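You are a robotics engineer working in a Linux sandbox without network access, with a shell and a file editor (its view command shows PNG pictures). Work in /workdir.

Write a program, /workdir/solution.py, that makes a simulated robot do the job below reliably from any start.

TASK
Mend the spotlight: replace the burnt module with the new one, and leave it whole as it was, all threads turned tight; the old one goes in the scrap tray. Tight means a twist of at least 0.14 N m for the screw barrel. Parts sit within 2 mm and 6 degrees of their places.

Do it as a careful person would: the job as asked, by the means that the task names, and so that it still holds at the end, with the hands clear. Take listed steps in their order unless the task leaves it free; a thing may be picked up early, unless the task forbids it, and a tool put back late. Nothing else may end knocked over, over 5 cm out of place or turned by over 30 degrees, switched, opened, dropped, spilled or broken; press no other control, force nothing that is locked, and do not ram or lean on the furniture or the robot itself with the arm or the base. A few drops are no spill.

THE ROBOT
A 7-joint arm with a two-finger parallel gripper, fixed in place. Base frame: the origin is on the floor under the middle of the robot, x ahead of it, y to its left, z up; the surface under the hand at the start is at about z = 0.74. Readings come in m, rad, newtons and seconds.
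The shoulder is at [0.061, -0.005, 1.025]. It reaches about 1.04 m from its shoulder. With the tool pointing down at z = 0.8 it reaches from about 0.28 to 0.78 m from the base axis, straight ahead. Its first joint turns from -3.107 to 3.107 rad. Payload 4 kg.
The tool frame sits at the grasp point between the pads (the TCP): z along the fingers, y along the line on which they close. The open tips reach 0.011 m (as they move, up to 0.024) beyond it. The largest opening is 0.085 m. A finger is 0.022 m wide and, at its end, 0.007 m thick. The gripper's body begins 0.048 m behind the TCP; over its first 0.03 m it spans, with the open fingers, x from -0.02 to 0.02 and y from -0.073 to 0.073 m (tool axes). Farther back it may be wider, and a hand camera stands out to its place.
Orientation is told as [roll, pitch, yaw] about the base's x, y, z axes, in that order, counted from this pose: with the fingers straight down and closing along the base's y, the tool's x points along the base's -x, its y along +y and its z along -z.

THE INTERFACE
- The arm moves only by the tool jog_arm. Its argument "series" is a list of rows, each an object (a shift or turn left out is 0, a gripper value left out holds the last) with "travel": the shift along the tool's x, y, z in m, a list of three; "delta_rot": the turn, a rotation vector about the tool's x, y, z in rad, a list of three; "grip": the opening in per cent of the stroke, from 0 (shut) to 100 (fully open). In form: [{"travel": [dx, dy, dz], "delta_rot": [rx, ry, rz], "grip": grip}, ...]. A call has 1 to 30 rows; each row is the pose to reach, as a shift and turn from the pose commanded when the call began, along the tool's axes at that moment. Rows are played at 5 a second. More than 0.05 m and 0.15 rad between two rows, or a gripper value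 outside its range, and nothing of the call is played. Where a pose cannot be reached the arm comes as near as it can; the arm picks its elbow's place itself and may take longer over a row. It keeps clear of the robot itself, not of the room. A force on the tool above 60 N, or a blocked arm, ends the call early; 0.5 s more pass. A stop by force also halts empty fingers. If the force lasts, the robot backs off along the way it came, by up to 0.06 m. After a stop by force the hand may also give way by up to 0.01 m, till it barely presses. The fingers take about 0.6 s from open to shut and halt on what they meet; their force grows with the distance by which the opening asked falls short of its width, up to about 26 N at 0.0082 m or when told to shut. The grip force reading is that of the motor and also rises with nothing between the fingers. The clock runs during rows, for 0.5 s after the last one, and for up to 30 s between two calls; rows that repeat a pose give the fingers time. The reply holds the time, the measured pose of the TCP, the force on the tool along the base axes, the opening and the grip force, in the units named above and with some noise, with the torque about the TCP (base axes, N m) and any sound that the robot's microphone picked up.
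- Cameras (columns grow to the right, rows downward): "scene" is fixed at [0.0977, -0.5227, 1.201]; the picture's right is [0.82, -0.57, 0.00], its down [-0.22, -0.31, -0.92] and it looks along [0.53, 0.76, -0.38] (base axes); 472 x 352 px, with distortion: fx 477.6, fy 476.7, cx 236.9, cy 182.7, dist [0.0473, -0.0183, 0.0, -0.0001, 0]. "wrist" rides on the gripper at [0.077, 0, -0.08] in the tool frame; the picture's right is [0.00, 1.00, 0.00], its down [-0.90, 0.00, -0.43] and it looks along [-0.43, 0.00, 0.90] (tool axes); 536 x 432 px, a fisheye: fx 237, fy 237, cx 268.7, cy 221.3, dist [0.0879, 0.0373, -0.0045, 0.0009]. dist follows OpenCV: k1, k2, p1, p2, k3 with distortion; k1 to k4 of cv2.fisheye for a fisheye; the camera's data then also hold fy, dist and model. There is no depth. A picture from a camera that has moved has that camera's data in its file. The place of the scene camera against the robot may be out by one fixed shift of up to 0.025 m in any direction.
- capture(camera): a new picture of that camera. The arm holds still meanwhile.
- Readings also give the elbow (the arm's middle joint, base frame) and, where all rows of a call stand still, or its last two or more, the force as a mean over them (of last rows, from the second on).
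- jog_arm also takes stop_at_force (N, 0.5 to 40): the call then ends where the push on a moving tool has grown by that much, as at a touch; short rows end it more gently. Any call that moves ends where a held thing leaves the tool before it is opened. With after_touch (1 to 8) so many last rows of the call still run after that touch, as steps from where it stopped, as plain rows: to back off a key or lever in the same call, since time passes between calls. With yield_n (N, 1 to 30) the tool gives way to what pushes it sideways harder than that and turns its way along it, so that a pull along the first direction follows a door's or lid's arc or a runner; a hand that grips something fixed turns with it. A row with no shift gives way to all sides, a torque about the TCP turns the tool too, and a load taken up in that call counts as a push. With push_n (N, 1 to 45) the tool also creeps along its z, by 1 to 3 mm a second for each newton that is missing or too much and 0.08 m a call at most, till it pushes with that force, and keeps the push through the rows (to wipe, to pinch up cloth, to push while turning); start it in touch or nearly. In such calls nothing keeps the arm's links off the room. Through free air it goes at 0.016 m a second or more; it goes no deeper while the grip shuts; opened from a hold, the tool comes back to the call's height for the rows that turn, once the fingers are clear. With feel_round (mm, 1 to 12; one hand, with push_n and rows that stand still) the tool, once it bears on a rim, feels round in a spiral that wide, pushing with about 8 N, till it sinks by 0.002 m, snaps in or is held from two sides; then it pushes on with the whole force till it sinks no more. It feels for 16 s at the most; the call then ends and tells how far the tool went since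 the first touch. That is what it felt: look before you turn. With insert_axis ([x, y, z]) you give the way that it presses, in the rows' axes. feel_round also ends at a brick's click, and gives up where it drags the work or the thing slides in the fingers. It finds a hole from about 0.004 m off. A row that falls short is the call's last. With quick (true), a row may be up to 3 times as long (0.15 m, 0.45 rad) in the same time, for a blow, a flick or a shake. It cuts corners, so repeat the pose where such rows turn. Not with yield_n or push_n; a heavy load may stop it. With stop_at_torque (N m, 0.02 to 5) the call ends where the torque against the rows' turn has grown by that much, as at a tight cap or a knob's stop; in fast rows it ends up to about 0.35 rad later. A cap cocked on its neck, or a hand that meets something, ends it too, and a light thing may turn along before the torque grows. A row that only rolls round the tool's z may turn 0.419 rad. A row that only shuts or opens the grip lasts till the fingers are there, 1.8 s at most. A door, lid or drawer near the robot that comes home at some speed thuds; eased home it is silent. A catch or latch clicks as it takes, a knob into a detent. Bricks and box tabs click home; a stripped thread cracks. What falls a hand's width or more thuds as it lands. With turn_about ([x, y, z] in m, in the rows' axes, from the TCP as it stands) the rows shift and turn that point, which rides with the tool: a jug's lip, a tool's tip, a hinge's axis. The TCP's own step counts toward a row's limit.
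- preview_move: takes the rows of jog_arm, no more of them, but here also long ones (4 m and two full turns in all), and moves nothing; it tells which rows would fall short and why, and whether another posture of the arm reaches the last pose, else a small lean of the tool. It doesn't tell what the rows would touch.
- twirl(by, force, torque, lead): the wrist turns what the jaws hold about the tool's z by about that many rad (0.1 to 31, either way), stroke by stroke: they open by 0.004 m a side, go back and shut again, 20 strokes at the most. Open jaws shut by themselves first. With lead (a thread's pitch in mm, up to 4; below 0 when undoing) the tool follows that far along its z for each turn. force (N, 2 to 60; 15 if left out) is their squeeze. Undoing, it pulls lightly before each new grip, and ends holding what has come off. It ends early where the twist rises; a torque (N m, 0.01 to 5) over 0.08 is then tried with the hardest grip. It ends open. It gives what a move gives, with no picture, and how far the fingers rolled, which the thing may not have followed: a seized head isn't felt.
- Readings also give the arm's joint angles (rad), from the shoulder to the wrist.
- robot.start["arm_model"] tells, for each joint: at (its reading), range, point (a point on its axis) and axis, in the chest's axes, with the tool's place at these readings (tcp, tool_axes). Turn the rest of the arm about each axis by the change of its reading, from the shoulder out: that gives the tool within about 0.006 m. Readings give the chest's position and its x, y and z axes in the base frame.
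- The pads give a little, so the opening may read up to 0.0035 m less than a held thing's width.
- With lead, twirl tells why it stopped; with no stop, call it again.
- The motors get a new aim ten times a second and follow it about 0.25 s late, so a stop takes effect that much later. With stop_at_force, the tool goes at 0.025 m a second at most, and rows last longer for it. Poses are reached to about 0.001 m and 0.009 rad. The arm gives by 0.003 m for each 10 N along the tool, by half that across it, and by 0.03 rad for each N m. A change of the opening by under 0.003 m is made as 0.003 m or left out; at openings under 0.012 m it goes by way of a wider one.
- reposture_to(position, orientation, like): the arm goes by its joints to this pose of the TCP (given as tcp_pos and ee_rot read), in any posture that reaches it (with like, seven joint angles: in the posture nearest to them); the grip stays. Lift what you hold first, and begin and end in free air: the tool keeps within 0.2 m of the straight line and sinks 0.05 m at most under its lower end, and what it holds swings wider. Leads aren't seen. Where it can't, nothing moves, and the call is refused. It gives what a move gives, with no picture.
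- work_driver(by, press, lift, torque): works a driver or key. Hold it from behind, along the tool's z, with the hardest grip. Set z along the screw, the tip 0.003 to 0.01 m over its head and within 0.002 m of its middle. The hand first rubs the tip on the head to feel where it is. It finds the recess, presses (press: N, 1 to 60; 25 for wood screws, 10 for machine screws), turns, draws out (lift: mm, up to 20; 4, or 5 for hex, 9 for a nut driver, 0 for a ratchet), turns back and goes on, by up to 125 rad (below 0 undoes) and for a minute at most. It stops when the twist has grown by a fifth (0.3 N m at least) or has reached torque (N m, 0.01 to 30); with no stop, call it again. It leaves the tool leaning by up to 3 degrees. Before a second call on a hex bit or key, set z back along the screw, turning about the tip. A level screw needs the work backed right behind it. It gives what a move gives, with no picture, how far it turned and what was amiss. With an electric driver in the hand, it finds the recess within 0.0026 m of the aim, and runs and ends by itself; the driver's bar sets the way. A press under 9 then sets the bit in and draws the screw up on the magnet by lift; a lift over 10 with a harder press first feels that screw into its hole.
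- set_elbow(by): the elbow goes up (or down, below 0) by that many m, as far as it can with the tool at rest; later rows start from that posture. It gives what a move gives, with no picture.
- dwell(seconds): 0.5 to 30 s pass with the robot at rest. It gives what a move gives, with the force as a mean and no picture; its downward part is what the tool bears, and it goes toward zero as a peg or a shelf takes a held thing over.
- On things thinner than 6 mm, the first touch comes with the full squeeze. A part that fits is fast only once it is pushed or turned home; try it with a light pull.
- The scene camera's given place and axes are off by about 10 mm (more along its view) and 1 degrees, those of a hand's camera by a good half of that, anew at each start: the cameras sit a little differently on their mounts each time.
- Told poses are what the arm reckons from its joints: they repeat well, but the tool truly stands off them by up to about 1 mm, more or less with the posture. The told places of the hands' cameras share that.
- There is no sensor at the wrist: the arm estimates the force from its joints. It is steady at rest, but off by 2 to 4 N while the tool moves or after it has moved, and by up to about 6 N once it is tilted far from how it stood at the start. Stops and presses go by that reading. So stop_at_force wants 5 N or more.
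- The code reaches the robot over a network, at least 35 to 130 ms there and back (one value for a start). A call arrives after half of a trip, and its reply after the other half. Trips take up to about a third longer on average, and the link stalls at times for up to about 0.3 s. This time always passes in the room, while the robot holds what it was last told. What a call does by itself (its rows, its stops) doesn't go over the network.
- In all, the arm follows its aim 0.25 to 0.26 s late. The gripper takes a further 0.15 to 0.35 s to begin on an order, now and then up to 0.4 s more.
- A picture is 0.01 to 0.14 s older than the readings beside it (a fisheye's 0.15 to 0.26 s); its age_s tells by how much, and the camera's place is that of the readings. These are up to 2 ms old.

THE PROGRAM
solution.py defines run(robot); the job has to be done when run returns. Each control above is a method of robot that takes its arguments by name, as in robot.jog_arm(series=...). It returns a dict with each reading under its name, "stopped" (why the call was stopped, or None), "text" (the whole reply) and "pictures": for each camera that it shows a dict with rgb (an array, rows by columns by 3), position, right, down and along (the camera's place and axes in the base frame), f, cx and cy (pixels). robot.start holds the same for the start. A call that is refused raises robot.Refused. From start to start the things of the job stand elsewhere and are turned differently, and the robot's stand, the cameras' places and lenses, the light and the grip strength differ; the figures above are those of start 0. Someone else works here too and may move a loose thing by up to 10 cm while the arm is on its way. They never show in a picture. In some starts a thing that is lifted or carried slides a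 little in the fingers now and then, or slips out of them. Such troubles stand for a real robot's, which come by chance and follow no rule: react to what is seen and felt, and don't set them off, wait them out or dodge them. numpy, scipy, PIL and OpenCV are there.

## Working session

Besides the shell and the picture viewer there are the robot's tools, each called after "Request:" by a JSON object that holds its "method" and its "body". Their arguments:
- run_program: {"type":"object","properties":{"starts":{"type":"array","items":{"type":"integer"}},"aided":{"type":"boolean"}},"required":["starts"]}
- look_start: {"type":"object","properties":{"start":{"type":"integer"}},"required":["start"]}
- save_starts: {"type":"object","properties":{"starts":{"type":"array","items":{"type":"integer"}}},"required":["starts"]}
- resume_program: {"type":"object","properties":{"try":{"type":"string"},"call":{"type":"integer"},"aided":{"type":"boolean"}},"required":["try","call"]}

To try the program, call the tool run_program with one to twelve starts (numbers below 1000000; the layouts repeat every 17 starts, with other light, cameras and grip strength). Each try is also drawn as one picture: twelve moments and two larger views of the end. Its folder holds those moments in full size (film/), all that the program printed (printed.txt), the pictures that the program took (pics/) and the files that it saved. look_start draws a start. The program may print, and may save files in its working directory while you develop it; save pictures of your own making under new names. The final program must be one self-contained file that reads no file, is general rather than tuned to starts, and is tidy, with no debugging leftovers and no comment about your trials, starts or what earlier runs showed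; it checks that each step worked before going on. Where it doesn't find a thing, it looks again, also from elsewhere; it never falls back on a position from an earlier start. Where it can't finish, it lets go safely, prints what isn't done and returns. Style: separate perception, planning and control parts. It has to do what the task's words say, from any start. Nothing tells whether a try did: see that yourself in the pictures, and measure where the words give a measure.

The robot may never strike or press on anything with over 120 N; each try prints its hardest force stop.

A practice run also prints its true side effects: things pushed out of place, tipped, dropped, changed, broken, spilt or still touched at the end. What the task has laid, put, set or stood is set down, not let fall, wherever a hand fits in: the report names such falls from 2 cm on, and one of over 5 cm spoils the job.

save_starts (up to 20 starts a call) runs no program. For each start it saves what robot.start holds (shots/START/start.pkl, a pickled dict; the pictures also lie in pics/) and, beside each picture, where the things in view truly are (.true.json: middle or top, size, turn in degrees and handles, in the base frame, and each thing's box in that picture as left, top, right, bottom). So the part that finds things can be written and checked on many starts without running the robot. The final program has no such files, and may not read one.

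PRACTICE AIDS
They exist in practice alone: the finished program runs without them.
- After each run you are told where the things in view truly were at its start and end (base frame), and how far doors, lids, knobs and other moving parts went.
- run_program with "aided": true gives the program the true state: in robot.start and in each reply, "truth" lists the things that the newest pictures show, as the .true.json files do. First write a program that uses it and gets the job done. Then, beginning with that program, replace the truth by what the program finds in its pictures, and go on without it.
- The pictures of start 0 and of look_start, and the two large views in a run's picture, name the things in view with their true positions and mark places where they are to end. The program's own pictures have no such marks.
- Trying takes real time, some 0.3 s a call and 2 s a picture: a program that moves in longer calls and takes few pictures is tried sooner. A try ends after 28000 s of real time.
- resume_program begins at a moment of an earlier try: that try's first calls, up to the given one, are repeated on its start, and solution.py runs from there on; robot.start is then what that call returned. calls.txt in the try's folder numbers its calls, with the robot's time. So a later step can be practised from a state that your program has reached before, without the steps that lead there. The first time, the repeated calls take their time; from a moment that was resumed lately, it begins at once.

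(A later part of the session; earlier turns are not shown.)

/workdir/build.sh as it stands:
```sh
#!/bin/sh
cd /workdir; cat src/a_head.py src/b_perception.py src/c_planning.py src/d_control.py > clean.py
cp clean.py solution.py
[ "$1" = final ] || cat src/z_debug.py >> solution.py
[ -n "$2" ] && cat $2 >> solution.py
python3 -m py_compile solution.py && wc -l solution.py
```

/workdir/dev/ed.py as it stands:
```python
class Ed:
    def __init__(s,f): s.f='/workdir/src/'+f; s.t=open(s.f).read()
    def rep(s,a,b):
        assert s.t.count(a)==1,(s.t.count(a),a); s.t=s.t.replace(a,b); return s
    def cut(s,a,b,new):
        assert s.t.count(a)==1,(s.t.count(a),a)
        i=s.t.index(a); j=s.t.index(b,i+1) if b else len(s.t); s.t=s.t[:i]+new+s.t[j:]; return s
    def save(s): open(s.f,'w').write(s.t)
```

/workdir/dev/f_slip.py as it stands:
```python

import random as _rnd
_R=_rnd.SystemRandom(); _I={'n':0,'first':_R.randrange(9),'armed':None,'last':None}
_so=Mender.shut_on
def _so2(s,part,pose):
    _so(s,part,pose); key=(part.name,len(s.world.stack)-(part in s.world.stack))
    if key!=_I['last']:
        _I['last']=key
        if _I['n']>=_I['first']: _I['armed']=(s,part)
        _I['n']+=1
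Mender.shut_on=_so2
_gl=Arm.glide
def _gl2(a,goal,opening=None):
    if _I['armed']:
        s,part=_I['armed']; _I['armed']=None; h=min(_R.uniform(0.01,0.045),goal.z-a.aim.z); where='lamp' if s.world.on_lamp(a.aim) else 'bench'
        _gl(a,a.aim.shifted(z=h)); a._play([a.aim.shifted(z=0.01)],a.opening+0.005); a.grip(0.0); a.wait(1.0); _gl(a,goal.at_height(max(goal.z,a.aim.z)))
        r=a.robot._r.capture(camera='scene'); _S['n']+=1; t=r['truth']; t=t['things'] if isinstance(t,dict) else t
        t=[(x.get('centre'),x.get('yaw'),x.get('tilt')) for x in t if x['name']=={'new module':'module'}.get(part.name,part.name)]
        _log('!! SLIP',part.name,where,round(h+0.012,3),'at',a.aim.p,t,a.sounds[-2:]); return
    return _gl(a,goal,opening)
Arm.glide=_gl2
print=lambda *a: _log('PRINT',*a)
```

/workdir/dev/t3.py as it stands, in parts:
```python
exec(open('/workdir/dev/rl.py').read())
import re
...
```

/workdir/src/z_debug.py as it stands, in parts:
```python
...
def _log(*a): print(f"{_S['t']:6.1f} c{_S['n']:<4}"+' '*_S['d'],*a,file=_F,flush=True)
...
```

Request:
{"method": "run_program", "body": {"starts": [126,127,128,129,130,131,132,133,134,135,136,137], "aided": true}}

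```text
start 126: the program crashed; ended at 0 s after 0 calls; force stops 0; side effects: none; picture: runs/025_start126/film.png
truly, at the start (base frame, m): module middle [0.652, 0.43, 0.759], turned -90.0 degrees; frosted lens middle [0.692, 0.23, 0.852], turned -90.0 degrees; screw barrel middle [0.692, 0.23, 0.829], turned -90.0 degrees; scrap tray top [0.66, 0.014, 0.744], turned -69.0 degrees; spotlight body middle [0.692, 0.23, 0.784], turned -90.0 degrees
truly, at the end (base frame, m): module middle [0.652, 0.43, 0.759], turned -90.0 degrees; frosted lens middle [0.692, 0.23, 0.852], turned -90.0 degrees; screw barrel middle [0.692, 0.23, 0.829], turned -90.0 degrees; scrap tray top [0.66, 0.014, 0.744], turned -69.0 degrees; spotlight body middle [0.692, 0.23, 0.784], turned -90.0 degrees
Traceback (most recent call last):
  File "solution.py", line 1377, in run
    try: _run(_Robot(robot))
         ~~~~^^^^^^^^^^^^^^^
  File "solution.py", line 1301, in run
    step(*arguments)
    ~~~~^^^^^^^^^^^^
  File "solution.py", line 1331, in g
    if enter: _log('>',f.__name__,*map(_fmt,a)); _S['d']+=1
              ~~~~^^^^^^^^^^^^^^^^^^^^^^^^^^^^^
  File "solution.py", line 1314, in _log
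    def _log(*a): print(f"{_S['t']:6.1f} c{_S['n']:<4}"+' '*_S['d'],*a,file=_F,flush=True)
                  ~~~~~^^^^^^^^^^^^^^^^^^^^^^^^^^^^^^^^^^^^^^^^^^^^^^^^^^^^^^^^^^^^^^^^^^^
TypeError: <lambda>() got an unexpected keyword argument 'file'

During handling of the above exception, another exception occurred:

Traceback (most recent call last):
  File "solution.py", line 1378, in run
    except Exception: _log('!! CRASH',_tb.format_exc()); raise
                      ~~~~^^^^^^^^^^^^^^^^^^^^^^^^^^^^^
  File "solution.py", line 1314, in _log
    def _log(*a): print(f"{_S['t']:6.1f} c{_S['n']:<4}"+' '*_S['d'],*a,file=_F,flush=True)
                  ~~~~~^^^^^^^^^^^^^^^^^^^^^^^^^^^^^^^^^^^^^^^^^^^^^^^^^^^^^^^^^^^^^^^^^^^
TypeError: <lambda>() got an unexpected keyword argument 'file'

start 127: the program crashed; ended at 0 s after 0 calls; force stops 0; side effects: none; picture: runs/025_start127/film.png
truly, at the start (base frame, m): module middle [0.602, 0.331, 0.759], turned -89.0 degrees; frosted lens middle [0.642, 0.13, 0.852], turned -90.0 degrees; screw barrel middle [0.642, 0.13, 0.829], turned -90.0 degrees; scrap tray top [0.753, -0.115, 0.744], turned -91.0 degrees; bulb body middle [0.602, -0.362, 0.78], turned 0.0 degrees; bulb body middle [0.602, -0.44, 0.78], turned 0.0 degrees; bulb driver middle [0.687, -0.362, 0.761], turned -90.0 degrees; bulb body middle [0.602, -0.518, 0.78], turned 0.0 degrees; scrap tray middle [0.753, -0.115, 0.755], turned -91.0 degrees; bulb driver middle [0.687, -0.518, 0.761], turned -90.0 degrees
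truly, at the end (base frame, m): module middle [0.602, 0.331, 0.759], turned -89.0 degrees; frosted lens middle [0.642, 0.13, 0.852], turned -90.0 degrees; screw barrel middle [0.642, 0.13, 0.829], turned -90.0 degrees; scrap tray top [0.753, -0.115, 0.744], turned -91.0 degrees; bulb body middle [0.602, -0.362, 0.78], turned 0.0 degrees; bulb body middle [0.602, -0.44, 0.78], turned 0.0 degrees; bulb driver middle [0.687, -0.362, 0.761], turned -90.0 degrees; bulb body middle [0.602, -0.518, 0.78], turned 0.0 degrees; scrap tray middle [0.753, -0.115, 0.755], turned -91.0 degrees; bulb driver middle [0.687, -0.518, 0.761], turned -90.0 degrees
Traceback (most recent call last):
  File "solution.py", line 1377, in run
    try: _run(_Robot(robot))
         ~~~~^^^^^^^^^^^^^^^
  File "solution.py", line 1301, in run
    step(*arguments)
    ~~~~^^^^^^^^^^^^
  File "solution.py", line 1331, in g
    if enter: _log('>',f.__name__,*map(_fmt,a)); _S['d']+=1
              ~~~~^^^^^^^^^^^^^^^^^^^^^^^^^^^^^
  File "solution.py", line 1314, in _log
    def _log(*a): print(f"{_S['t']:6.1f} c{_S['n']:<4}"+' '*_S['d'],*a,file=_F,flush=True)
                  ~~~~~^^^^^^^^^^^^^^^^^^^^^^^^^^^^^^^^^^^^^^^^^^^^^^^^^^^^^^^^^^^^^^^^^^^
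TypeError: <lambda>() got an unexpected keyword argument 'file'

During handling of the above exception, another exception occurred:

Traceback (most recent call last):
  File "solution.py", line 1378, in run
    except Exception: _log('!! CRASH',_tb.format_exc()); raise
                      ~~~~^^^^^^^^^^^^^^^^^^^^^^^^^^^^^
  File "solution.py", line 1314, in _log
    def _log(*a): print(f"{_S['t']:6.1f} c{_S['n']:<4}"+' '*_S['d'],*a,file=_F,flush=True)
                  ~~~~~^^^^^^^^^^^^^^^^^^^^^^^^^^^^^^^^^^^^^^^^^^^^^^^^^^^^^^^^^^^^^^^^^^^
TypeError: <lambda>() got an unexpected keyword argument 'file'

start 128: the program crashed; ended at 0 s after 0 calls; force stops 0; side effects: none; picture: runs/025_start128/film.png
truly, at the start (base frame, m): module middle [0.652, 0.28, 0.759], turned -90.0 degrees; frosted lens middle [0.692, 0.08, 0.852], turned -90.0 degrees; screw barrel middle [0.692, 0.08, 0.829], turned -90.0 degrees; scrap tray top [0.7, -0.128, 0.744], turned -128.0 degrees; spotlight body middle [0.692, 0.08, 0.784], turned -90.0 degrees; scrap tray middle [0.7, -0.128, 0.755], turned -128.0 degrees
truly, at the end (base frame, m): module middle [0.652, 0.28, 0.759], turned -90.0 degrees; frosted lens middle [0.692, 0.08, 0.852], turned -90.0 degrees; screw barrel middle [0.692, 0.08, 0.829], turned -90.0 degrees; scrap tray top [0.7, -0.128, 0.744], turned -128.0 degrees; spotlight body middle [0.692, 0.08, 0.784], turned -90.0 degrees; scrap tray middle [0.7, -0.128, 0.755], turned -128.0 degrees
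Traceback (most recent call last):
  File "solution.py", line 1377, in run
    try: _run(_Robot(robot))
         ~~~~^^^^^^^^^^^^^^^
  File "solution.py", line 1301, in run
    step(*arguments)
    ~~~~^^^^^^^^^^^^
  File "solution.py", line 1331, in g
    if enter: _log('>',f.__name__,*map(_fmt,a)); _S['d']+=1
              ~~~~^^^^^^^^^^^^^^^^^^^^^^^^^^^^^
  File "solution.py", line 1314, in _log
    def _log(*a): print(f"{_S['t']:6.1f} c{_S['n']:<4}"+' '*_S['d'],*a,file=_F,flush=True)
                  ~~~~~^^^^^^^^^^^^^^^^^^^^^^^^^^^^^^^^^^^^^^^^^^^^^^^^^^^^^^^^^^^^^^^^^^^
TypeError: <lambda>() got an unexpected keyword argument 'file'

During handling of the above exception, another exception occurred:

Traceback (most recent call last):
  File "solution.py", line 1378, in run
    except Exception: _log('!! CRASH',_tb.format_exc()); raise
                      ~~~~^^^^^^^^^^^^^^^^^^^^^^^^^^^^^
  File "solution.py", line 1314, in _log
    def _log(*a): print(f"{_S['t']:6.1f} c{_S['n']:<4}"+' '*_S['d'],*a,file=_F,flush=True)
                  ~~~~~^^^^^^^^^^^^^^^^^^^^^^^^^^^^^^^^^^^^^^^^^^^^^^^^^^^^^^^^^^^^^^^^^^^
TypeError: <lambda>() got an unexpected keyword argument 'file'

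start 129: the program crashed; ended at 0 s after 0 calls; force stops 0; side effects: none; picture: runs/025_start129/film.png
truly, at the start (base frame, m): module middle [0.552, 0.38, 0.759], turned -90.0 degrees; frosted lens middle [0.592, 0.18, 0.852], turned -90.0 degrees; screw barrel middle [0.592, 0.18, 0.829], turned -90.0 degrees; scrap tray top [0.552, -0.05, 0.744], turned -63.0 degrees; scrap tray middle [0.552, -0.05, 0.755], turned -63.0 degrees; bulb body middle [0.552, -0.312, 0.78], turned 0.0 degrees; bulb body middle [0.552, -0.39, 0.78], turned 0.0 degrees; bulb driver middle [0.637, -0.312, 0.761], turned -90.0 degrees
truly, at the end (base frame, m): module middle [0.552, 0.38, 0.759], turned -90.0 degrees; frosted lens middle [0.592, 0.18, 0.852], turned -90.0 degrees; screw barrel middle [0.592, 0.18, 0.829], turned -90.0 degrees; scrap tray top [0.552, -0.05, 0.744], turned -63.0 degrees; scrap tray middle [0.552, -0.05, 0.755], turned -63.0 degrees; bulb body middle [0.552, -0.312, 0.78], turned 0.0 degrees; bulb body middle [0.552, -0.39, 0.78], turned 0.0 degrees; bulb driver middle [0.637, -0.312, 0.761], turned -90.0 degrees
Traceback (most recent call last):
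  File "solution.py", line 1377, in run
    try: _run(_Robot(robot))
         ~~~~^^^^^^^^^^^^^^^
  File "solution.py", line 1301, in run
    step(*arguments)
    ~~~~^^^^^^^^^^^^
  File "solution.py", line 1331, in g
    if enter: _log('>',f.__name__,*map(_fmt,a)); _S['d']+=1
              ~~~~^^^^^^^^^^^^^^^^^^^^^^^^^^^^^
  File "solution.py", line 1314, in _log
    def _log(*a): print(f"{_S['t']:6.1f} c{_S['n']:<4}"+' '*_S['d'],*a,file=_F,flush=True)
                  ~~~~~^^^^^^^^^^^^^^^^^^^^^^^^^^^^^^^^^^^^^^^^^^^^^^^^^^^^^^^^^^^^^^^^^^^
TypeError: <lambda>() got an unexpected keyword argument 'file'

During handling of the above exception, another exception occurred:

Traceback (most recent call last):
  File "solution.py", line 1378, in run
    except Exception: _log('!! CRASH',_tb.format_exc()); raise
                      ~~~~^^^^^^^^^^^^^^^^^^^^^^^^^^^^^
  File "solution.py", line 1314, in _log
    def _log(*a): print(f"{_S['t']:6.1f} c{_S['n']:<4}"+' '*_S['d'],*a,file=_F,flush=True)
                  ~~~~~^^^^^^^^^^^^^^^^^^^^^^^^^^^^^^^^^^^^^^^^^^^^^^^^^^^^^^^^^^^^^^^^^^^
TypeError: <lambda>() got an unexpected keyword argument 'file'

start 130: the program crashed; ended at 0 s after 0 calls; force stops 0; side effects: none; picture: runs/025_start130/film.png
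truly, at the start (base frame, m): module middle [0.602, 0.38, 0.759], turned -90.0 degrees; frosted lens middle [0.642, 0.18, 0.852], turned -90.0 degrees; screw barrel middle [0.642, 0.18, 0.829], turned -90.0 degrees; scrap tray top [0.654, -0.078, 0.744], turned -98.0 degrees; spotlight body middle [0.642, 0.18, 0.784], turned -90.0 degrees
truly, at the end (base frame, m): module middle [0.602, 0.38, 0.759], turned -90.0 degrees; frosted lens middle [0.642, 0.18, 0.852], turned -90.0 degrees; screw barrel middle [0.642, 0.18, 0.829], turned -90.0 degrees; scrap tray top [0.654, -0.078, 0.744], turned -98.0 degrees; spotlight body middle [0.642, 0.18, 0.784], turned -90.0 degrees
Traceback (most recent call last):
  File "solution.py", line 1377, in run
    try: _run(_Robot(robot))
         ~~~~^^^^^^^^^^^^^^^
  File "solution.py", line 1301, in run
    step(*arguments)
    ~~~~^^^^^^^^^^^^
  File "solution.py", line 1331, in g
    if enter: _log('>',f.__name__,*map(_fmt,a)); _S['d']+=1
              ~~~~^^^^^^^^^^^^^^^^^^^^^^^^^^^^^
  File "solution.py", line 1314, in _log
    def _log(*a): print(f"{_S['t']:6.1f} c{_S['n']:<4}"+' '*_S['d'],*a,file=_F,flush=True)
                  ~~~~~^^^^^^^^^^^^^^^^^^^^^^^^^^^^^^^^^^^^^^^^^^^^^^^^^^^^^^^^^^^^^^^^^^^
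TypeError: <lambda>() got an unexpected keyword argument 'file'

During handling of the above exception, another exception occurred:

Traceback (most recent call last):
  File "solution.py", line 1378, in run
    except Exception: _log('!! CRASH',_tb.format_exc()); raise
                      ~~~~^^^^^^^^^^^^^^^^^^^^^^^^^^^^^
  File "solution.py", line 1314, in _log
    def _log(*a): print(f"{_S['t']:6.1f} c{_S['n']:<4}"+' '*_S['d'],*a,file=_F,flush=True)
                  ~~~~~^^^^^^^^^^^^^^^^^^^^^^^^^^^^^^^^^^^^^^^^^^^^^^^^^^^^^^^^^^^^^^^^^^^
TypeError: <lambda>() got an unexpected keyword argument 'file'

start 131: the program crashed; ended at 0 s after 0 calls; force stops 0; side effects: none; picture: runs/025_start131/film.png
truly, at the start (base frame, m): module middle [0.602, 0.33, 0.759], turned -90.0 degrees; frosted lens middle [0.642, 0.13, 0.852], turned -90.0 degrees; screw barrel middle [0.642, 0.13, 0.829], turned -90.0 degrees; scrap tray top [0.665, -0.04, 0.744], turned -100.0 degrees; spotlight body middle [0.642, 0.13, 0.784], turned -90.0 degrees
truly, at the end (base frame, m): module middle [0.602, 0.33, 0.759], turned -90.0 degrees; frosted lens middle [0.642, 0.13, 0.852], turned -90.0 degrees; screw barrel middle [0.642, 0.13, 0.829], turned -90.0 degrees; scrap tray top [0.665, -0.04, 0.744], turned -100.0 degrees; spotlight body middle [0.642, 0.13, 0.784], turned -90.0 degrees
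Traceback (most recent call last):
  File "solution.py", line 1377, in run
    try: _run(_Robot(robot))
         ~~~~^^^^^^^^^^^^^^^
  File "solution.py", line 1301, in run
    step(*arguments)
    ~~~~^^^^^^^^^^^^
  File "solution.py", line 1331, in g
    if enter: _log('>',f.__name__,*map(_fmt,a)); _S['d']+=1
              ~~~~^^^^^^^^^^^^^^^^^^^^^^^^^^^^^
  File "solution.py", line 1314, in _log
    def _log(*a): print(f"{_S['t']:6.1f} c{_S['n']:<4}"+' '*_S['d'],*a,file=_F,flush=True)
                  ~~~~~^^^^^^^^^^^^^^^^^^^^^^^^^^^^^^^^^^^^^^^^^^^^^^^^^^^^^^^^^^^^^^^^^^^
TypeError: <lambda>() got an unexpected keyword argument 'file'

During handling of the above exception, another exception occurred:

Traceback (most recent call last):
  File "solution.py", line 1378, in run
    except Exception: _log('!! CRASH',_tb.format_exc()); raise
                      ~~~~^^^^^^^^^^^^^^^^^^^^^^^^^^^^^
  File "solution.py", line 1314, in _log
    def _log(*a): print(f"{_S['t']:6.1f} c{_S['n']:<4}"+' '*_S['d'],*a,file=_F,flush=True)
                  ~~~~~^^^^^^^^^^^^^^^^^^^^^^^^^^^^^^^^^^^^^^^^^^^^^^^^^^^^^^^^^^^^^^^^^^^
TypeError: <lambda>() got an unexpected keyword argument 'file'

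start 132: the program crashed; ended at 0 s after 0 calls; force stops 0; side effects: none; picture: runs/025_start132/film.png
truly, at the start (base frame, m): module middle [0.652, 0.38, 0.759], turned -90.0 degrees; frosted lens middle [0.692, 0.18, 0.852], turned -90.0 degrees; screw barrel middle [0.692, 0.18, 0.829], turned -90.0 degrees; scrap tray top [0.749, -0.014, 0.744], turned -85.0 degrees
truly, at the end (base frame, m): module middle [0.652, 0.38, 0.759], turned -90.0 degrees; frosted lens middle [0.692, 0.18, 0.852], turned -90.0 degrees; screw barrel middle [0.692, 0.18, 0.829], turned -90.0 degrees; scrap tray top [0.749, -0.014, 0.744], turned -85.0 degrees
Traceback (most recent call last):
  File "solution.py", line 1377, in run
    try: _run(_Robot(robot))
         ~~~~^^^^^^^^^^^^^^^
  File "solution.py", line 1301, in run
    step(*arguments)
    ~~~~^^^^^^^^^^^^
  File "solution.py", line 1331, in g
    if enter: _log('>',f.__name__,*map(_fmt,a)); _S['d']+=1
              ~~~~^^^^^^^^^^^^^^^^^^^^^^^^^^^^^
  File "solution.py", line 1314, in _log
    def _log(*a): print(f"{_S['t']:6.1f} c{_S['n']:<4}"+' '*_S['d'],*a,file=_F,flush=True)
                  ~~~~~^^^^^^^^^^^^^^^^^^^^^^^^^^^^^^^^^^^^^^^^^^^^^^^^^^^^^^^^^^^^^^^^^^^
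TypeError: <lambda>() got an unexpected keyword argument 'file'

During handling of the above exception, another exception occurred:

Traceback (most recent call last):
  File "solution.py", line 1378, in run
    except Exception: _log('!! CRASH',_tb.format_exc()); raise
                      ~~~~^^^^^^^^^^^^^^^^^^^^^^^^^^^^^
  File "solution.py", line 1314, in _log
    def _log(*a): print(f"{_S['t']:6.1f} c{_S['n']:<4}"+' '*_S['d'],*a,file=_F,flush=True)
                  ~~~~~^^^^^^^^^^^^^^^^^^^^^^^^^^^^^^^^^^^^^^^^^^^^^^^^^^^^^^^^^^^^^^^^^^^
TypeError: <lambda>() got an unexpected keyword argument 'file'

start 133: the program crashed; ended at 0 s after 0 calls; force stops 0; side effects: none; picture: runs/025_start133/film.png
truly, at the start (base frame, m): module middle [0.702, 0.28, 0.759], turned -90.0 degrees; frosted lens middle [0.742, 0.08, 0.852], turned -90.0 degrees; screw barrel middle [0.742, 0.08, 0.829], turned -90.0 degrees; scrap tray top [0.734, -0.188, 0.744], turned -82.0 degrees
truly, at the end (base frame, m): module middle [0.702, 0.28, 0.759], turned -90.0 degrees; frosted lens middle [0.742, 0.08, 0.852], turned -90.0 degrees; screw barrel middle [0.742, 0.08, 0.829], turned -90.0 degrees; scrap tray top [0.734, -0.188, 0.744], turned -82.0 degrees
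Traceback (most recent call last):
  File "solution.py", line 1377, in run
    try: _run(_Robot(robot))
         ~~~~^^^^^^^^^^^^^^^
  File "solution.py", line 1301, in run
    step(*arguments)
    ~~~~^^^^^^^^^^^^
  File "solution.py", line 1331, in g
    if enter: _log('>',f.__name__,*map(_fmt,a)); _S['d']+=1
              ~~~~^^^^^^^^^^^^^^^^^^^^^^^^^^^^^
  File "solution.py", line 1314, in _log
    def _log(*a): print(f"{_S['t']:6.1f} c{_S['n']:<4}"+' '*_S['d'],*a,file=_F,flush=True)
                  ~~~~~^^^^^^^^^^^^^^^^^^^^^^^^^^^^^^^^^^^^^^^^^^^^^^^^^^^^^^^^^^^^^^^^^^^
TypeError: <lambda>() got an unexpected keyword argument 'file'

During handling of the above exception, another exception occurred:

Traceback (most recent call last):
  File "solution.py", line 1378, in run
    except Exception: _log('!! CRASH',_tb.format_exc()); raise
                      ~~~~^^^^^^^^^^^^^^^^^^^^^^^^^^^^^
  File "solution.py", line 1314, in _log
    def _log(*a): print(f"{_S['t']:6.1f} c{_S['n']:<4}"+' '*_S['d'],*a,file=_F,flush=True)
                  ~~~~~^^^^^^^^^^^^^^^^^^^^^^^^^^^^^^^^^^^^^^^^^^^^^^^^^^^^^^^^^^^^^^^^^^^
TypeError: <lambda>() got an unexpected keyword argument 'file'

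start 134: the program crashed; ended at 0 s after 0 calls; force stops 0; side effects: none; picture: runs/025_start134/film.png
truly, at the start (base frame, m): module middle [0.652, 0.43, 0.759], turned -90.0 degrees; frosted lens middle [0.692, 0.23, 0.852], turned -90.0 degrees; screw barrel middle [0.692, 0.23, 0.829], turned -90.0 degrees; scrap tray top [0.603, 0.049, 0.744], turned -111.0 degrees; scrap tray middle [0.603, 0.049, 0.755], turned -111.0 degrees; bulb body middle [0.652, -0.262, 0.78], turned 0.0 degrees
truly, at the end (base frame, m): module middle [0.652, 0.43, 0.759], turned -90.0 degrees; frosted lens middle [0.692, 0.23, 0.852], turned -90.0 degrees; screw barrel middle [0.692, 0.23, 0.829], turned -90.0 degrees; scrap tray top [0.603, 0.049, 0.744], turned -111.0 degrees; scrap tray middle [0.603, 0.049, 0.755], turned -111.0 degrees; bulb body middle [0.652, -0.262, 0.78], turned 0.0 degrees
Traceback (most recent call last):
  File "solution.py", line 1377, in run
    try: _run(_Robot(robot))
         ~~~~^^^^^^^^^^^^^^^
  File "solution.py", line 1301, in run
    step(*arguments)
    ~~~~^^^^^^^^^^^^
  File "solution.py", line 1331, in g
    if enter: _log('>',f.__name__,*map(_fmt,a)); _S['d']+=1
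              ~~~~^^^^^^^^^^^^^^^^^^^^^^^^^^^^^
  File "solution.py", line 1314, in _log
    def _log(*a): print(f"{_S['t']:6.1f} c{_S['n']:<4}"+' '*_S['d'],*a,file=_F,flush=True)
                  ~~~~~^^^^^^^^^^^^^^^^^^^^^^^^^^^^^^^^^^^^^^^^^^^^^^^^^^^^^^^^^^^^^^^^^^^
TypeError: <lambda>() got an unexpected keyword argument 'file'

During handling of the above exception, another exception occurred:

Traceback (most recent call last):
  File "solution.py", line 1378, in run
    except Exception: _log('!! CRASH',_tb.format_exc()); raise
                      ~~~~^^^^^^^^^^^^^^^^^^^^^^^^^^^^^
  File "solution.py", line 1314, in _log
    def _log(*a): print(f"{_S['t']:6.1f} c{_S['n']:<4}"+' '*_S['d'],*a,file=_F,flush=True)
                  ~~~~~^^^^^^^^^^^^^^^^^^^^^^^^^^^^^^^^^^^^^^^^^^^^^^^^^^^^^^^^^^^^^^^^^^^
TypeError: <lambda>() got an unexpected keyword argument 'file'

start 135: the program crashed; ended at 0 s after 0 calls; force stops 0; side effects: none; picture: runs/025_start135/film.png
truly, at the start (base frame, m): module middle [0.652, 0.38, 0.759], turned -90.0 degrees; frosted lens middle [0.692, 0.18, 0.852], turned -90.0 degrees; screw barrel middle [0.692, 0.18, 0.829], turned -90.0 degrees; scrap tray top [0.585, -0.062, 0.744], turned -123.0 degrees; scrap tray middle [0.585, -0.062, 0.755], turned -123.0 degrees; bulb body middle [0.652, -0.312, 0.78], turned 0.0 degrees
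truly, at the end (base frame, m): module middle [0.652, 0.38, 0.759], turned -90.0 degrees; frosted lens middle [0.692, 0.18, 0.852], turned -90.0 degrees; screw barrel middle [0.692, 0.18, 0.829], turned -90.0 degrees; scrap tray top [0.585, -0.062, 0.744], turned -123.0 degrees; scrap tray middle [0.585, -0.062, 0.755], turned -123.0 degrees; bulb body middle [0.652, -0.312, 0.78], turned 0.0 degrees
Traceback (most recent call last):
  File "solution.py", line 1377, in run
    try: _run(_Robot(robot))
         ~~~~^^^^^^^^^^^^^^^
  File "solution.py", line 1301, in run
    step(*arguments)
    ~~~~^^^^^^^^^^^^
  File "solution.py", line 1331, in g
    if enter: _log('>',f.__name__,*map(_fmt,a)); _S['d']+=1
              ~~~~^^^^^^^^^^^^^^^^^^^^^^^^^^^^^
  File "solution.py", line 1314, in _log
    def _log(*a): print(f"{_S['t']:6.1f} c{_S['n']:<4}"+' '*_S['d'],*a,file=_F,flush=True)
                  ~~~~~^^^^^^^^^^^^^^^^^^^^^^^^^^^^^^^^^^^^^^^^^^^^^^^^^^^^^^^^^^^^^^^^^^^
TypeError: <lambda>() got an unexpected keyword argument 'file'

During handling of the above exception, another exception occurred:

Traceback (most recent call last):
  File "solution.py", line 1378, in run
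    except Exception: _log('!! CRASH',_tb.format_exc()); raise
                      ~~~~^^^^^^^^^^^^^^^^^^^^^^^^^^^^^
  File "solution.py", line 1314, in _log
    def _log(*a): print(f"{_S['t']:6.1f} c{_S['n']:<4}"+' '*_S['d'],*a,file=_F,flush=True)
                  ~~~~~^^^^^^^^^^^^^^^^^^^^^^^^^^^^^^^^^^^^^^^^^^^^^^^^^^^^^^^^^^^^^^^^^^^
TypeError: <lambda>() got an unexpected keyword argument 'file'

start 136: the program crashed; ended at 0 s after 0 calls; force stops 0; side effects: none; picture: runs/025_start136/film.png
truly, at the start (base frame, m): module middle [0.602, 0.33, 0.759], turned -90.0 degrees; frosted lens middle [0.642, 0.13, 0.852], turned -90.0 degrees; screw barrel middle [0.642, 0.13, 0.829], turned -90.0 degrees; scrap tray top [0.549, -0.117, 0.744], turned -114.0 degrees; spotlight body middle [0.642, 0.13, 0.784], turned -90.0 degrees
truly, at the end (base frame, m): module middle [0.602, 0.33, 0.759], turned -90.0 degrees; frosted lens middle [0.642, 0.13, 0.852], turned -90.0 degrees; screw barrel middle [0.642, 0.13, 0.829], turned -90.0 degrees; scrap tray top [0.549, -0.117, 0.744], turned -114.0 degrees; spotlight body middle [0.642, 0.13, 0.784], turned -90.0 degrees
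Traceback (most recent call last):
  File "solution.py", line 1377, in run
    try: _run(_Robot(robot))
         ~~~~^^^^^^^^^^^^^^^
  File "solution.py", line 1301, in run
    step(*arguments)
    ~~~~^^^^^^^^^^^^
  File "solution.py", line 1331, in g
    if enter: _log('>',f.__name__,*map(_fmt,a)); _S['d']+=1
              ~~~~^^^^^^^^^^^^^^^^^^^^^^^^^^^^^
  File "solution.py", line 1314, in _log
    def _log(*a): print(f"{_S['t']:6.1f} c{_S['n']:<4}"+' '*_S['d'],*a,file=_F,flush=True)
                  ~~~~~^^^^^^^^^^^^^^^^^^^^^^^^^^^^^^^^^^^^^^^^^^^^^^^^^^^^^^^^^^^^^^^^^^^
TypeError: <lambda>() got an unexpected keyword argument 'file'

During handling of the above exception, another exception occurred:

Traceback (most recent call last):
  File "solution.py", line 1378, in run
    except Exception: _log('!! CRASH',_tb.format_exc()); raise
                      ~~~~^^^^^^^^^^^^^^^^^^^^^^^^^^^^^
  File "solution.py", line 1314, in _log
    def _log(*a): print(f"{_S['t']:6.1f} c{_S['n']:<4}"+' '*_S['d'],*a,file=_F,flush=True)
                  ~~~~~^^^^^^^^^^^^^^^^^^^^^^^^^^^^^^^^^^^^^^^^^^^^^^^^^^^^^^^^^^^^^^^^^^^
TypeError: <lambda>() got an unexpected keyword argument 'file'

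start 137: the program crashed; ended at 0 s after 0 calls; force stops 0; side effects: none; picture: runs/025_start137/film.png
truly, at the start (base frame, m): module middle [0.702, 0.23, 0.759], turned -90.0 degrees; frosted lens middle [0.742, 0.03, 0.852], turned -90.0 degrees; screw barrel middle [0.742, 0.03, 0.829], turned -90.0 degrees; scrap tray top [0.641, -0.239, 0.744], turned -128.0 degrees; spotlight body middle [0.742, 0.03, 0.784], turned -90.0 degrees
truly, at the end (base frame, m): module middle [0.702, 0.23, 0.759], turned -90.0 degrees; frosted lens middle [0.742, 0.03, 0.852], turned -90.0 degrees; screw barrel middle [0.742, 0.03, 0.829], turned -90.0 degrees; scrap tray top [0.641, -0.239, 0.744], turned -128.0 degrees; spotlight body middle [0.742, 0.03, 0.784], turned -90.0 degrees
Traceback (most recent call last):
  File "solution.py", line 1377, in run
    try: _run(_Robot(robot))
         ~~~~^^^^^^^^^^^^^^^
  File "solution.py", line 1301, in run
    step(*arguments)
    ~~~~^^^^^^^^^^^^
  File "solution.py", line 1331, in g
    if enter: _log('>',f.__name__,*map(_fmt,a)); _S['d']+=1
              ~~~~^^^^^^^^^^^^^^^^^^^^^^^^^^^^^
  File "solution.py", line 1314, in _log
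    def _log(*a): print(f"{_S['t']:6.1f} c{_S['n']:<4}"+' '*_S['d'],*a,file=_F,flush=True)
                  ~~~~~^^^^^^^^^^^^^^^^^^^^^^^^^^^^^^^^^^^^^^^^^^^^^^^^^^^^^^^^^^^^^^^^^^^
TypeError: <lambda>() got an unexpected keyword argument 'file'

During handling of the above exception, another exception occurred:

Traceback (most recent call last):
  File "solution.py", line 1378, in run
    except Exception: _log('!! CRASH',_tb.format_exc()); raise
                      ~~~~^^^^^^^^^^^^^^^^^^^^^^^^^^^^^
  File "solution.py", line 1314, in _log
    def _log(*a): print(f"{_S['t']:6.1f} c{_S['n']:<4}"+' '*_S['d'],*a,file=_F,flush=True)
                  ~~~~~^^^^^^^^^^^^^^^^^^^^^^^^^^^^^^^^^^^^^^^^^^^^^^^^^^^^^^^^^^^^^^^^^^^
TypeError: <lambda>() got an unexpected keyword argument 'file'
```

```bash
cd /workdir && python3 - <<'E'
import sys; sys.path.insert(0,'/workdir/dev')
from ed import Ed
Ed('z_debug.py').rep("def _log(*a): print(","_print=print\ndef _log(*a): _print(").rep("except Exception: _log('!! CRASH',_tb.format_exc()); raise","except Exception as e: _log('!! CRASH',_tb.format_exc()); _print('CRASH',repr(e)[:80])").save()
E
./build.sh dev dev/f_slip.py
```

```text
1402 solution.py
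```

Request:
{"method": "run_program", "body": {"starts": [128,135], "aided": true}}

```text
start 128: the program ran to its end; ended at 382 s after 275 calls; force stops 0; side effects: none; picture: runs/026_start128/film.png
truly, at the start (base frame, m): module middle [0.652, 0.28, 0.759], turned -90.0 degrees; frosted lens middle [0.692, 0.08, 0.852], turned -90.0 degrees; screw barrel middle [0.692, 0.08, 0.829], turned -90.0 degrees; scrap tray top [0.7, -0.128, 0.744], turned -128.0 degrees; spotlight body middle [0.692, 0.08, 0.784], turned -90.0 degrees; scrap tray middle [0.7, -0.128, 0.755], turned -128.0 degrees
truly, at the end (base frame, m): module middle [0.692, 0.081, 0.814], turned -90.0 degrees; reflector cup middle [0.503, -0.056, 0.756], turned -100.0 degrees; frosted lens middle [0.577, 0.175, 0.746], turned -89.0 degrees; module clamp middle [0.692, 0.081, 0.821], turned -90.0 degrees; screw barrel middle [0.546, 0.055, 0.773], turned 34.0 degrees; spotlight body middle [0.692, 0.081, 0.784], turned -91.0 degrees; scrap tray middle [0.701, -0.128, 0.755], turned -128.0 degrees

start 135: the program ran to its end; ended at 372 s after 270 calls; force stops 0; side effects: none; picture: runs/026_start135/film.png
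truly, at the start (base frame, m): module middle [0.652, 0.38, 0.759], turned -90.0 degrees; frosted lens middle [0.692, 0.18, 0.852], turned -90.0 degrees; screw barrel middle [0.692, 0.18, 0.829], turned -90.0 degrees; scrap tray top [0.585, -0.062, 0.744], turned -123.0 degrees; scrap tray middle [0.585, -0.062, 0.755], turned -123.0 degrees; bulb body middle [0.652, -0.312, 0.78], turned 0.0 degrees
truly, at the end (base frame, m): module middle [0.692, 0.181, 0.814], turned -90.0 degrees; reflector cup middle [0.549, 0.269, 0.763], turned -58.0 degrees; frosted lens middle [0.579, 0.277, 0.746], turned -89.0 degrees; module clamp middle [0.692, 0.181, 0.821], turned -90.0 degrees; screw barrel middle [0.547, 0.156, 0.773], turned 35.0 degrees; burnt module middle [0.585, -0.062, 0.745], turned -90.0 degrees; scrap tray top [0.585, -0.062, 0.744], turned -123.0 degrees; spotlight body middle [0.692, 0.181, 0.784], turned -90.0 degrees; scrap tray middle [0.585, -0.062, 0.755], turned -123.0 degrees
```

```bash
cd /workdir && grep "SLIP\|PRINT\|body_rise\|CRASH" runs/026*/log.txt | grep -v "Not done" | cut -c10-220
```

```text
start128/log.txt: 104.5 c56     = body_rise v9 v10 <692.1 80.1 804.9 y-90.0 t0.0> -> 0.0020
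start128/log.txt: 195.8 c130    = body_rise v35 v36 <692.1 79.7 804.4 y-89.5 t0.0> -> 0.0010
start128/log.txt: 329.6 c238    !! SLIP reflector cup bench 0.023 at [ 0.5322 -0.065   0.8869] [([0.503, -0.056, 0.756], -100.0, 58)] []
start128/log.txt: 329.6 c239   PRINT Trying again: the reflector cup has left the fingers.
start128/log.txt: 373.9 c270  PRINT Stopping: the reflector cup is nowhere in sight and in reach.
start135/log.txt: 103.9 c56     = body_rise v9 v10 <690.9 180.5 803.4 y-90.0 t0.0> -> 0.0010
start135/log.txt: 194.2 c130    = body_rise v35 v36 <690.9 180.3 802.7 y-89.5 t0.0> -> 0.0010
start135/log.txt: 322.0 c233    !! SLIP reflector cup bench 0.056 at [0.471  0.2473 0.885 ] [([0.549, 0.269, 0.763], -58.0, 158)] []
start135/log.txt: 322.0 c234   PRINT Trying again: the reflector cup has left the fingers.
start135/log.txt: 364.2 c265  PRINT Stopping: the reflector cup is nowhere in sight and in reach.
```

```bash
cd /workdir && ./build.sh
```

```text
1380 solution.py
```

Request:
{"method": "run_program", "body": {"starts": [138,139,140,141,142,143,144,145,146,147,148,149]}}

```text
start 138: the program ran to its end; ended at 502 s after 350 calls; force stops 0; side effects: none; picture: runs/027_start138/film.png
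truly, at the start (base frame, m): module middle [0.552, 0.28, 0.759], turned -90.0 degrees; frosted lens middle [0.592, 0.08, 0.852], turned -90.0 degrees; screw barrel middle [0.592, 0.08, 0.829], turned -90.0 degrees; scrap tray top [0.573, -0.159, 0.744], turned -129.0 degrees
truly, at the end (base frame, m): frosted lens middle [0.591, 0.08, 0.852], turned -86.0 degrees; screw barrel middle [0.592, 0.08, 0.829], turned 33.0 degrees; burnt module middle [0.573, -0.159, 0.745], turned -90.0 degrees; scrap tray top [0.574, -0.159, 0.744], turned -129.0 degrees; spotlight body middle [0.592, 0.08, 0.784], turned -91.0 degrees; leaflet middle [0.785, 0.174, 0.873], turned -77.0 degrees; scrap tray middle [0.574, -0.159, 0.755], turned -129.0 degrees
The screw barrel stalls at a twist of 0.42 N m.
The spotlight is mended and tight, and the burnt module is in the scrap tray.

start 139: the program ran to its end; ended at 528 s after 355 calls; force stops 0; side effects: none; picture: runs/027_start139/film.png
truly, at the start (base frame, m): module middle [0.652, 0.28, 0.759], turned -90.0 degrees; frosted lens middle [0.692, 0.08, 0.852], turned -90.0 degrees; screw barrel middle [0.692, 0.08, 0.829], turned -90.0 degrees; scrap tray top [0.63, -0.174, 0.744], turned -61.0 degrees; scrap tray middle [0.63, -0.174, 0.755], turned -61.0 degrees; spotlight body middle [0.692, 0.08, 0.784], turned -90.0 degrees
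truly, at the end (base frame, m): frosted lens middle [0.692, 0.08, 0.852], turned -90.0 degrees; screw barrel middle [0.692, 0.08, 0.829], turned 33.0 degrees; burnt module middle [0.629, -0.174, 0.745], turned -90.0 degrees; scrap tray top [0.63, -0.175, 0.744], turned -61.0 degrees; spotlight body middle [0.692, 0.08, 0.784], turned -91.0 degrees; leaflet middle [0.917, 0.137, 0.873], turned -81.0 degrees
The screw barrel stalls at a twist of 0.33 N m.
The spotlight is mended and tight, and the burnt module is in the scrap tray.

start 140: the program ran to its end; ended at 528 s after 351 calls; force stops 0; side effects: none; picture: runs/027_start140/film.png
truly, at the start (base frame, m): module middle [0.602, 0.33, 0.759], turned -90.0 degrees; frosted lens middle [0.642, 0.13, 0.852], turned -90.0 degrees; screw barrel middle [0.642, 0.13, 0.829], turned -90.0 degrees; scrap tray top [0.612, -0.051, 0.744], turned -99.0 degrees; spotlight body middle [0.642, 0.13, 0.784], turned -90.0 degrees; scrap tray middle [0.612, -0.051, 0.755], turned -99.0 degrees
truly, at the end (base frame, m): frosted lens middle [0.642, 0.13, 0.852], turned -89.0 degrees; screw barrel middle [0.642, 0.13, 0.829], turned 32.0 degrees; burnt module middle [0.612, -0.052, 0.745], turned -90.0 degrees; scrap tray top [0.612, -0.051, 0.744], turned -99.0 degrees; spotlight body middle [0.642, 0.13, 0.784], turned -91.0 degrees; scrap tray middle [0.612, -0.051, 0.755], turned -99.0 degrees; leaflet middle [0.875, 0.213, 0.873], turned -75.0 degrees
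The screw barrel stalls at a twist of 0.56 N m.
The spotlight is mended and tight, and the burnt module is in the scrap tray.

start 141: the program ran to its end; ended at 490 s after 350 calls; force stops 0; side effects: none; picture: runs/027_start141/film.png
truly, at the start (base frame, m): module middle [0.602, 0.38, 0.759], turned -90.0 degrees; frosted lens middle [0.642, 0.18, 0.852], turned -90.0 degrees; screw barrel middle [0.642, 0.18, 0.829], turned -90.0 degrees; scrap tray top [0.607, -0.08, 0.744], turned -124.0 degrees; spotlight body middle [0.642, 0.18, 0.784], turned -90.0 degrees
truly, at the end (base frame, m): frosted lens middle [0.643, 0.181, 0.852], turned -90.0 degrees; screw barrel middle [0.642, 0.18, 0.829], turned 33.0 degrees; burnt module middle [0.607, -0.08, 0.745], turned -90.0 degrees; scrap tray top [0.607, -0.08, 0.744], turned -124.0 degrees; spotlight body middle [0.642, 0.18, 0.784], turned -91.0 degrees; scrap tray middle [0.607, -0.08, 0.755], turned -124.0 degrees; leaflet middle [0.869, 0.056, 0.873], turned -81.0 degrees
The screw barrel stalls at a twist of 0.27 N m.
The spotlight is mended and tight, and the burnt module is in the scrap tray.

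start 142: the program ran to its end; ended at 511 s after 350 calls; force stops 0; side effects: none; picture: runs/027_start142/film.png
truly, at the start (base frame, m): module middle [0.602, 0.38, 0.759], turned -90.0 degrees; frosted lens middle [0.642, 0.18, 0.852], turned -90.0 degrees; screw barrel middle [0.642, 0.18, 0.829], turned -90.0 degrees; scrap tray top [0.65, 0.024, 0.744], turned -91.0 degrees; spotlight body middle [0.642, 0.18, 0.784], turned -90.0 degrees; scrap tray middle [0.65, 0.024, 0.755], turned -91.0 degrees
truly, at the end (base frame, m): frosted lens middle [0.642, 0.18, 0.852], turned -91.0 degrees; screw barrel middle [0.642, 0.18, 0.829], turned 32.0 degrees; burnt module middle [0.65, 0.024, 0.745], turned -89.0 degrees; scrap tray top [0.65, 0.024, 0.744], turned -91.0 degrees; spotlight body middle [0.642, 0.18, 0.784], turned -91.0 degrees; scrap tray middle [0.65, 0.024, 0.755], turned -91.0 degrees; leaflet middle [0.89, 0.114, 0.873], turned -85.0 degrees
The screw barrel stalls at a twist of 0.36 N m.
The spotlight is mended and tight, and the burnt module is in the scrap tray.

start 143: the program ran to its end; ended at 536 s after 371 calls; force stops 0; side effects: none; picture: runs/027_start143/film.png
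truly, at the start (base frame, m): module middle [0.652, 0.43, 0.759], turned -90.0 degrees; frosted lens middle [0.692, 0.23, 0.852], turned -90.0 degrees; screw barrel middle [0.692, 0.23, 0.829], turned -90.0 degrees; scrap tray top [0.66, 0.014, 0.744], turned -69.0 degrees
truly, at the end (base frame, m): frosted lens middle [0.692, 0.229, 0.852], turned -90.0 degrees; screw barrel middle [0.692, 0.23, 0.829], turned 33.0 degrees; burnt module middle [0.661, 0.014, 0.745], turned -90.0 degrees; scrap tray top [0.661, 0.014, 0.744], turned -69.0 degrees; spotlight body middle [0.692, 0.23, 0.784], turned -91.0 degrees; scrap tray middle [0.661, 0.014, 0.755], turned -69.0 degrees; leaflet middle [0.901, 0.344, 0.873], turned -78.0 degrees
The screw barrel stalls at a twist of 0.32 N m.
The spotlight is mended and tight, and the burnt module is in the scrap tray.

start 144: the program ran to its end; ended at 515 s after 364 calls; force stops 0; side effects: none; picture: runs/027_start144/film.png
truly, at the start (base frame, m): module middle [0.602, 0.331, 0.759], turned -89.0 degrees; frosted lens middle [0.642, 0.13, 0.852], turned -90.0 degrees; screw barrel middle [0.642, 0.13, 0.829], turned -90.0 degrees; scrap tray top [0.753, -0.115, 0.744], turned -91.0 degrees; bulb body middle [0.602, -0.362, 0.78], turned 0.0 degrees; bulb body middle [0.602, -0.44, 0.78], turned 0.0 degrees; bulb driver middle [0.687, -0.362, 0.761], turned -90.0 degrees; bulb body middle [0.602, -0.518, 0.78], turned 0.0 degrees; scrap tray middle [0.753, -0.115, 0.755], turned -91.0 degrees; bulb driver middle [0.687, -0.518, 0.761], turned -90.0 degrees
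truly, at the end (base frame, m): frosted lens middle [0.642, 0.13, 0.852], turned -85.0 degrees; screw barrel middle [0.642, 0.13, 0.829], turned 32.0 degrees; burnt module middle [0.754, -0.115, 0.745], turned -90.0 degrees; spotlight body middle [0.642, 0.13, 0.784], turned -91.0 degrees; leaflet middle [0.855, 0.206, 0.873], turned -101.0 degrees
The screw barrel stalls at a twist of 0.38 N m.
The spotlight is mended and tight, and the burnt module is in the scrap tray.

start 145: the program ran to its end; ended at 508 s after 354 calls; force stops 0; side effects: none; picture: runs/027_start145/film.png
truly, at the start (base frame, m): module middle [0.652, 0.28, 0.759], turned -90.0 degrees; frosted lens middle [0.692, 0.08, 0.852], turned -90.0 degrees; screw barrel middle [0.692, 0.08, 0.829], turned -90.0 degrees; scrap tray top [0.7, -0.128, 0.744], turned -128.0 degrees; scrap tray middle [0.7, -0.128, 0.755], turned -128.0 degrees; spotlight body middle [0.692, 0.08, 0.784], turned -90.0 degrees; bulb body middle [0.652, -0.412, 0.78], turned 0.0 degrees
truly, at the end (base frame, m): frosted lens middle [0.692, 0.08, 0.852], turned -90.0 degrees; screw barrel middle [0.692, 0.08, 0.829], turned 34.0 degrees; burnt module middle [0.7, -0.128, 0.745], turned -90.0 degrees; scrap tray top [0.701, -0.128, 0.744], turned -128.0 degrees; spotlight body middle [0.692, 0.08, 0.784], turned -91.0 degrees; scrap tray middle [0.701, -0.128, 0.755], turned -128.0 degrees
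The screw barrel stalls at a twist of 0.33 N m.
The spotlight is mended and tight, and the burnt module is in the scrap tray.

start 146: the program ran to its end; ended at 510 s after 350 calls; force stops 0; side effects: none; picture: runs/027_start146/film.png
truly, at the start (base frame, m): module middle [0.552, 0.38, 0.759], turned -90.0 degrees; frosted lens middle [0.592, 0.18, 0.852], turned -90.0 degrees; screw barrel middle [0.592, 0.18, 0.829], turned -90.0 degrees; scrap tray top [0.552, -0.05, 0.744], turned -63.0 degrees; bulb body middle [0.552, -0.312, 0.78], turned 0.0 degrees; scrap tray middle [0.552, -0.05, 0.755], turned -63.0 degrees; bulb body middle [0.552, -0.39, 0.78], turned 0.0 degrees; bulb driver middle [0.637, -0.312, 0.761], turned -90.0 degrees
truly, at the end (base frame, m): frosted lens middle [0.591, 0.18, 0.852], turned -88.0 degrees; screw barrel middle [0.592, 0.18, 0.829], turned 32.0 degrees; burnt module middle [0.552, -0.049, 0.745], turned -91.0 degrees; scrap tray top [0.552, -0.05, 0.744], turned -63.0 degrees; spotlight body middle [0.592, 0.18, 0.784], turned -91.0 degrees; leaflet middle [0.805, 0.17, 0.873], turned -87.0 degrees; scrap tray middle [0.552, -0.05, 0.755], turned -63.0 degrees
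The screw barrel stalls at a twist of 0.42 N m.
The spotlight is mended and tight, and the burnt module is in the scrap tray.

start 147: the program ran to its end; ended at 525 s after 353 calls; force stops 0; side effects: none; picture: runs/027_start147/film.png
truly, at the start (base frame, m): module middle [0.602, 0.38, 0.759], turned -90.0 degrees; frosted lens middle [0.642, 0.18, 0.852], turned -90.0 degrees; screw barrel middle [0.642, 0.18, 0.829], turned -90.0 degrees; scrap tray top [0.654, -0.078, 0.744], turned -98.0 degrees; spotlight body middle [0.642, 0.18, 0.784], turned -90.0 degrees
truly, at the end (base frame, m): frosted lens middle [0.642, 0.18, 0.852], turned -74.0 degrees; screw barrel middle [0.642, 0.18, 0.829], turned 33.0 degrees; burnt module middle [0.654, -0.079, 0.745], turned -90.0 degrees; scrap tray top [0.654, -0.078, 0.744], turned -98.0 degrees; spotlight body middle [0.642, 0.18, 0.784], turned -91.0 degrees; scrap tray middle [0.654, -0.078, 0.755], turned -98.0 degrees; leaflet middle [0.898, 0.06, 0.873], turned -94.0 degrees
The screw barrel stalls at a twist of 0.41 N m.
The spotlight is mended and tight, and the burnt module is in the scrap tray.

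start 148: the program ran to its end; ended at 488 s after 350 calls; force stops 0; side effects: none; picture: runs/027_start148/film.png
truly, at the start (base frame, m): module middle [0.602, 0.33, 0.759], turned -90.0 degrees; frosted lens middle [0.642, 0.13, 0.852], turned -90.0 degrees; screw barrel middle [0.642, 0.13, 0.829], turned -90.0 degrees; scrap tray top [0.665, -0.04, 0.744], turned -100.0 degrees; spotlight body middle [0.642, 0.13, 0.784], turned -90.0 degrees; scrap tray middle [0.665, -0.04, 0.755], turned -100.0 degrees
truly, at the end (base frame, m): frosted lens middle [0.642, 0.131, 0.852], turned -103.0 degrees; screw barrel middle [0.642, 0.13, 0.829], turned 32.0 degrees; burnt module middle [0.664, -0.039, 0.745], turned -90.0 degrees; scrap tray top [0.665, -0.04, 0.744], turned -100.0 degrees; spotlight body middle [0.642, 0.13, 0.784], turned -91.0 degrees; scrap tray middle [0.665, -0.04, 0.755], turned -100.0 degrees; leaflet middle [0.918, 0.134, 0.873], turned -73.0 degrees
The screw barrel stalls at a twist of 0.39 N m.
The spotlight is mended and tight, and the burnt module is in the scrap tray.

start 149: the program ran to its end; ended at 511 s after 359 calls; force stops 0; side effects: none; picture: runs/027_start149/film.png
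truly, at the start (base frame, m): module middle [0.652, 0.38, 0.759], turned -90.0 degrees; frosted lens middle [0.692, 0.18, 0.852], turned -90.0 degrees; screw barrel middle [0.692, 0.18, 0.829], turned -90.0 degrees; scrap tray top [0.749, -0.014, 0.744], turned -85.0 degrees; spotlight body middle [0.692, 0.18, 0.784], turned -90.0 degrees; scrap tray middle [0.749, -0.014, 0.755], turned -85.0 degrees
truly, at the end (base frame, m): frosted lens middle [0.691, 0.18, 0.852], turned -83.0 degrees; screw barrel middle [0.692, 0.18, 0.829], turned 33.0 degrees; burnt module middle [0.749, -0.014, 0.745], turned -90.0 degrees; scrap tray top [0.749, -0.014, 0.744], turned -85.0 degrees; spotlight body middle [0.692, 0.18, 0.784], turned -91.0 degrees; scrap tray middle [0.749, -0.014, 0.755], turned -85.0 degrees
The screw barrel stalls at a twist of 0.31 N m.
The spotlight is mended and tight, and the burnt module is in the scrap tray.
```

```bash
cd /workdir && python3 dev/ev.py runs/027*/log.txt; grep -h "= body_rise" runs/027*/log.txt | awk '{printf "%s ",$NF}'
```

```text
027_start138
027_start139 p10 barrel@shut_on dx0.0 dz1.2 dt0.0;
027_start140 high 2.7@c163;
027_start141
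027_start142 high 2.6@c163;
027_start143 p72 clamp@line_up dx-0.1 dz3.2 dt-0.1;
027_start144
027_start145
027_start146 high 2.1@c163;
027_start147 p8 barrel@shut_on dx0.1 dz0.8 dt-0.3; p12 barrel@park dx0.0 dz32.8 dt-0.4; p13 barrel@line_up dx-0.1 dz4.5 dt0.0; p91 barrel@lower dx0.1 dz6.9 dt-0.5;
027_start148 p8 barrel@shut_on dx0.0 dz1.5 dt-0.4; high 2.0@c163;
027_start149 p49 module@line_up dx-0.1 dz2.7 dt0.0; p76 cup@line_up dx-0.2 dz-2.8 dt0.1;
('fit', 'burnt module') 12 0.79:146/v42 v43 0.86:138/v42 v43 0.88:141/v42 v43 0.88:148/v42 v43 0.89:140/v42 v43
('fit', 'module clamp') 26 0.0:143/v63 v64 0.0:144/v61 v62 0.87:146/v32 v33 0.87:149/v34 v35 0.92:140/v32 v33
('hand', 'burnt module') 61 0.6:146/p45 0.74:143/p49 0.74:145/p48 0.74:146/p44 0.74:146/p46
('hand', 'frosted lens') 120 0.73:138/p79 0.74:146/p18 0.78:146/p82 0.8:146/p79 0.8:149/p20
('hand', 'reflector cup') 121 0.73:146/p28 0.8:146/p29 0.8:146/p30 0.81:139/p32 0.81:146/p26
('hand', 'screw barrel') 145 0.71:146/p9 0.73:146/p8 0.74:148/p90 0.77:145/p10 0.78:138/p8
0.0010 0.0010 0.0000 0.0000 0.0000 0.0000 0.0010 0.0010 0.0000 0.0000 0.0010 0.0010 0.0010 0.0010 0.0010 0.0010 -0.0010 0.0010 0.0010 0.0010 0.0030 0.0010 0.0020 0.0010 
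```

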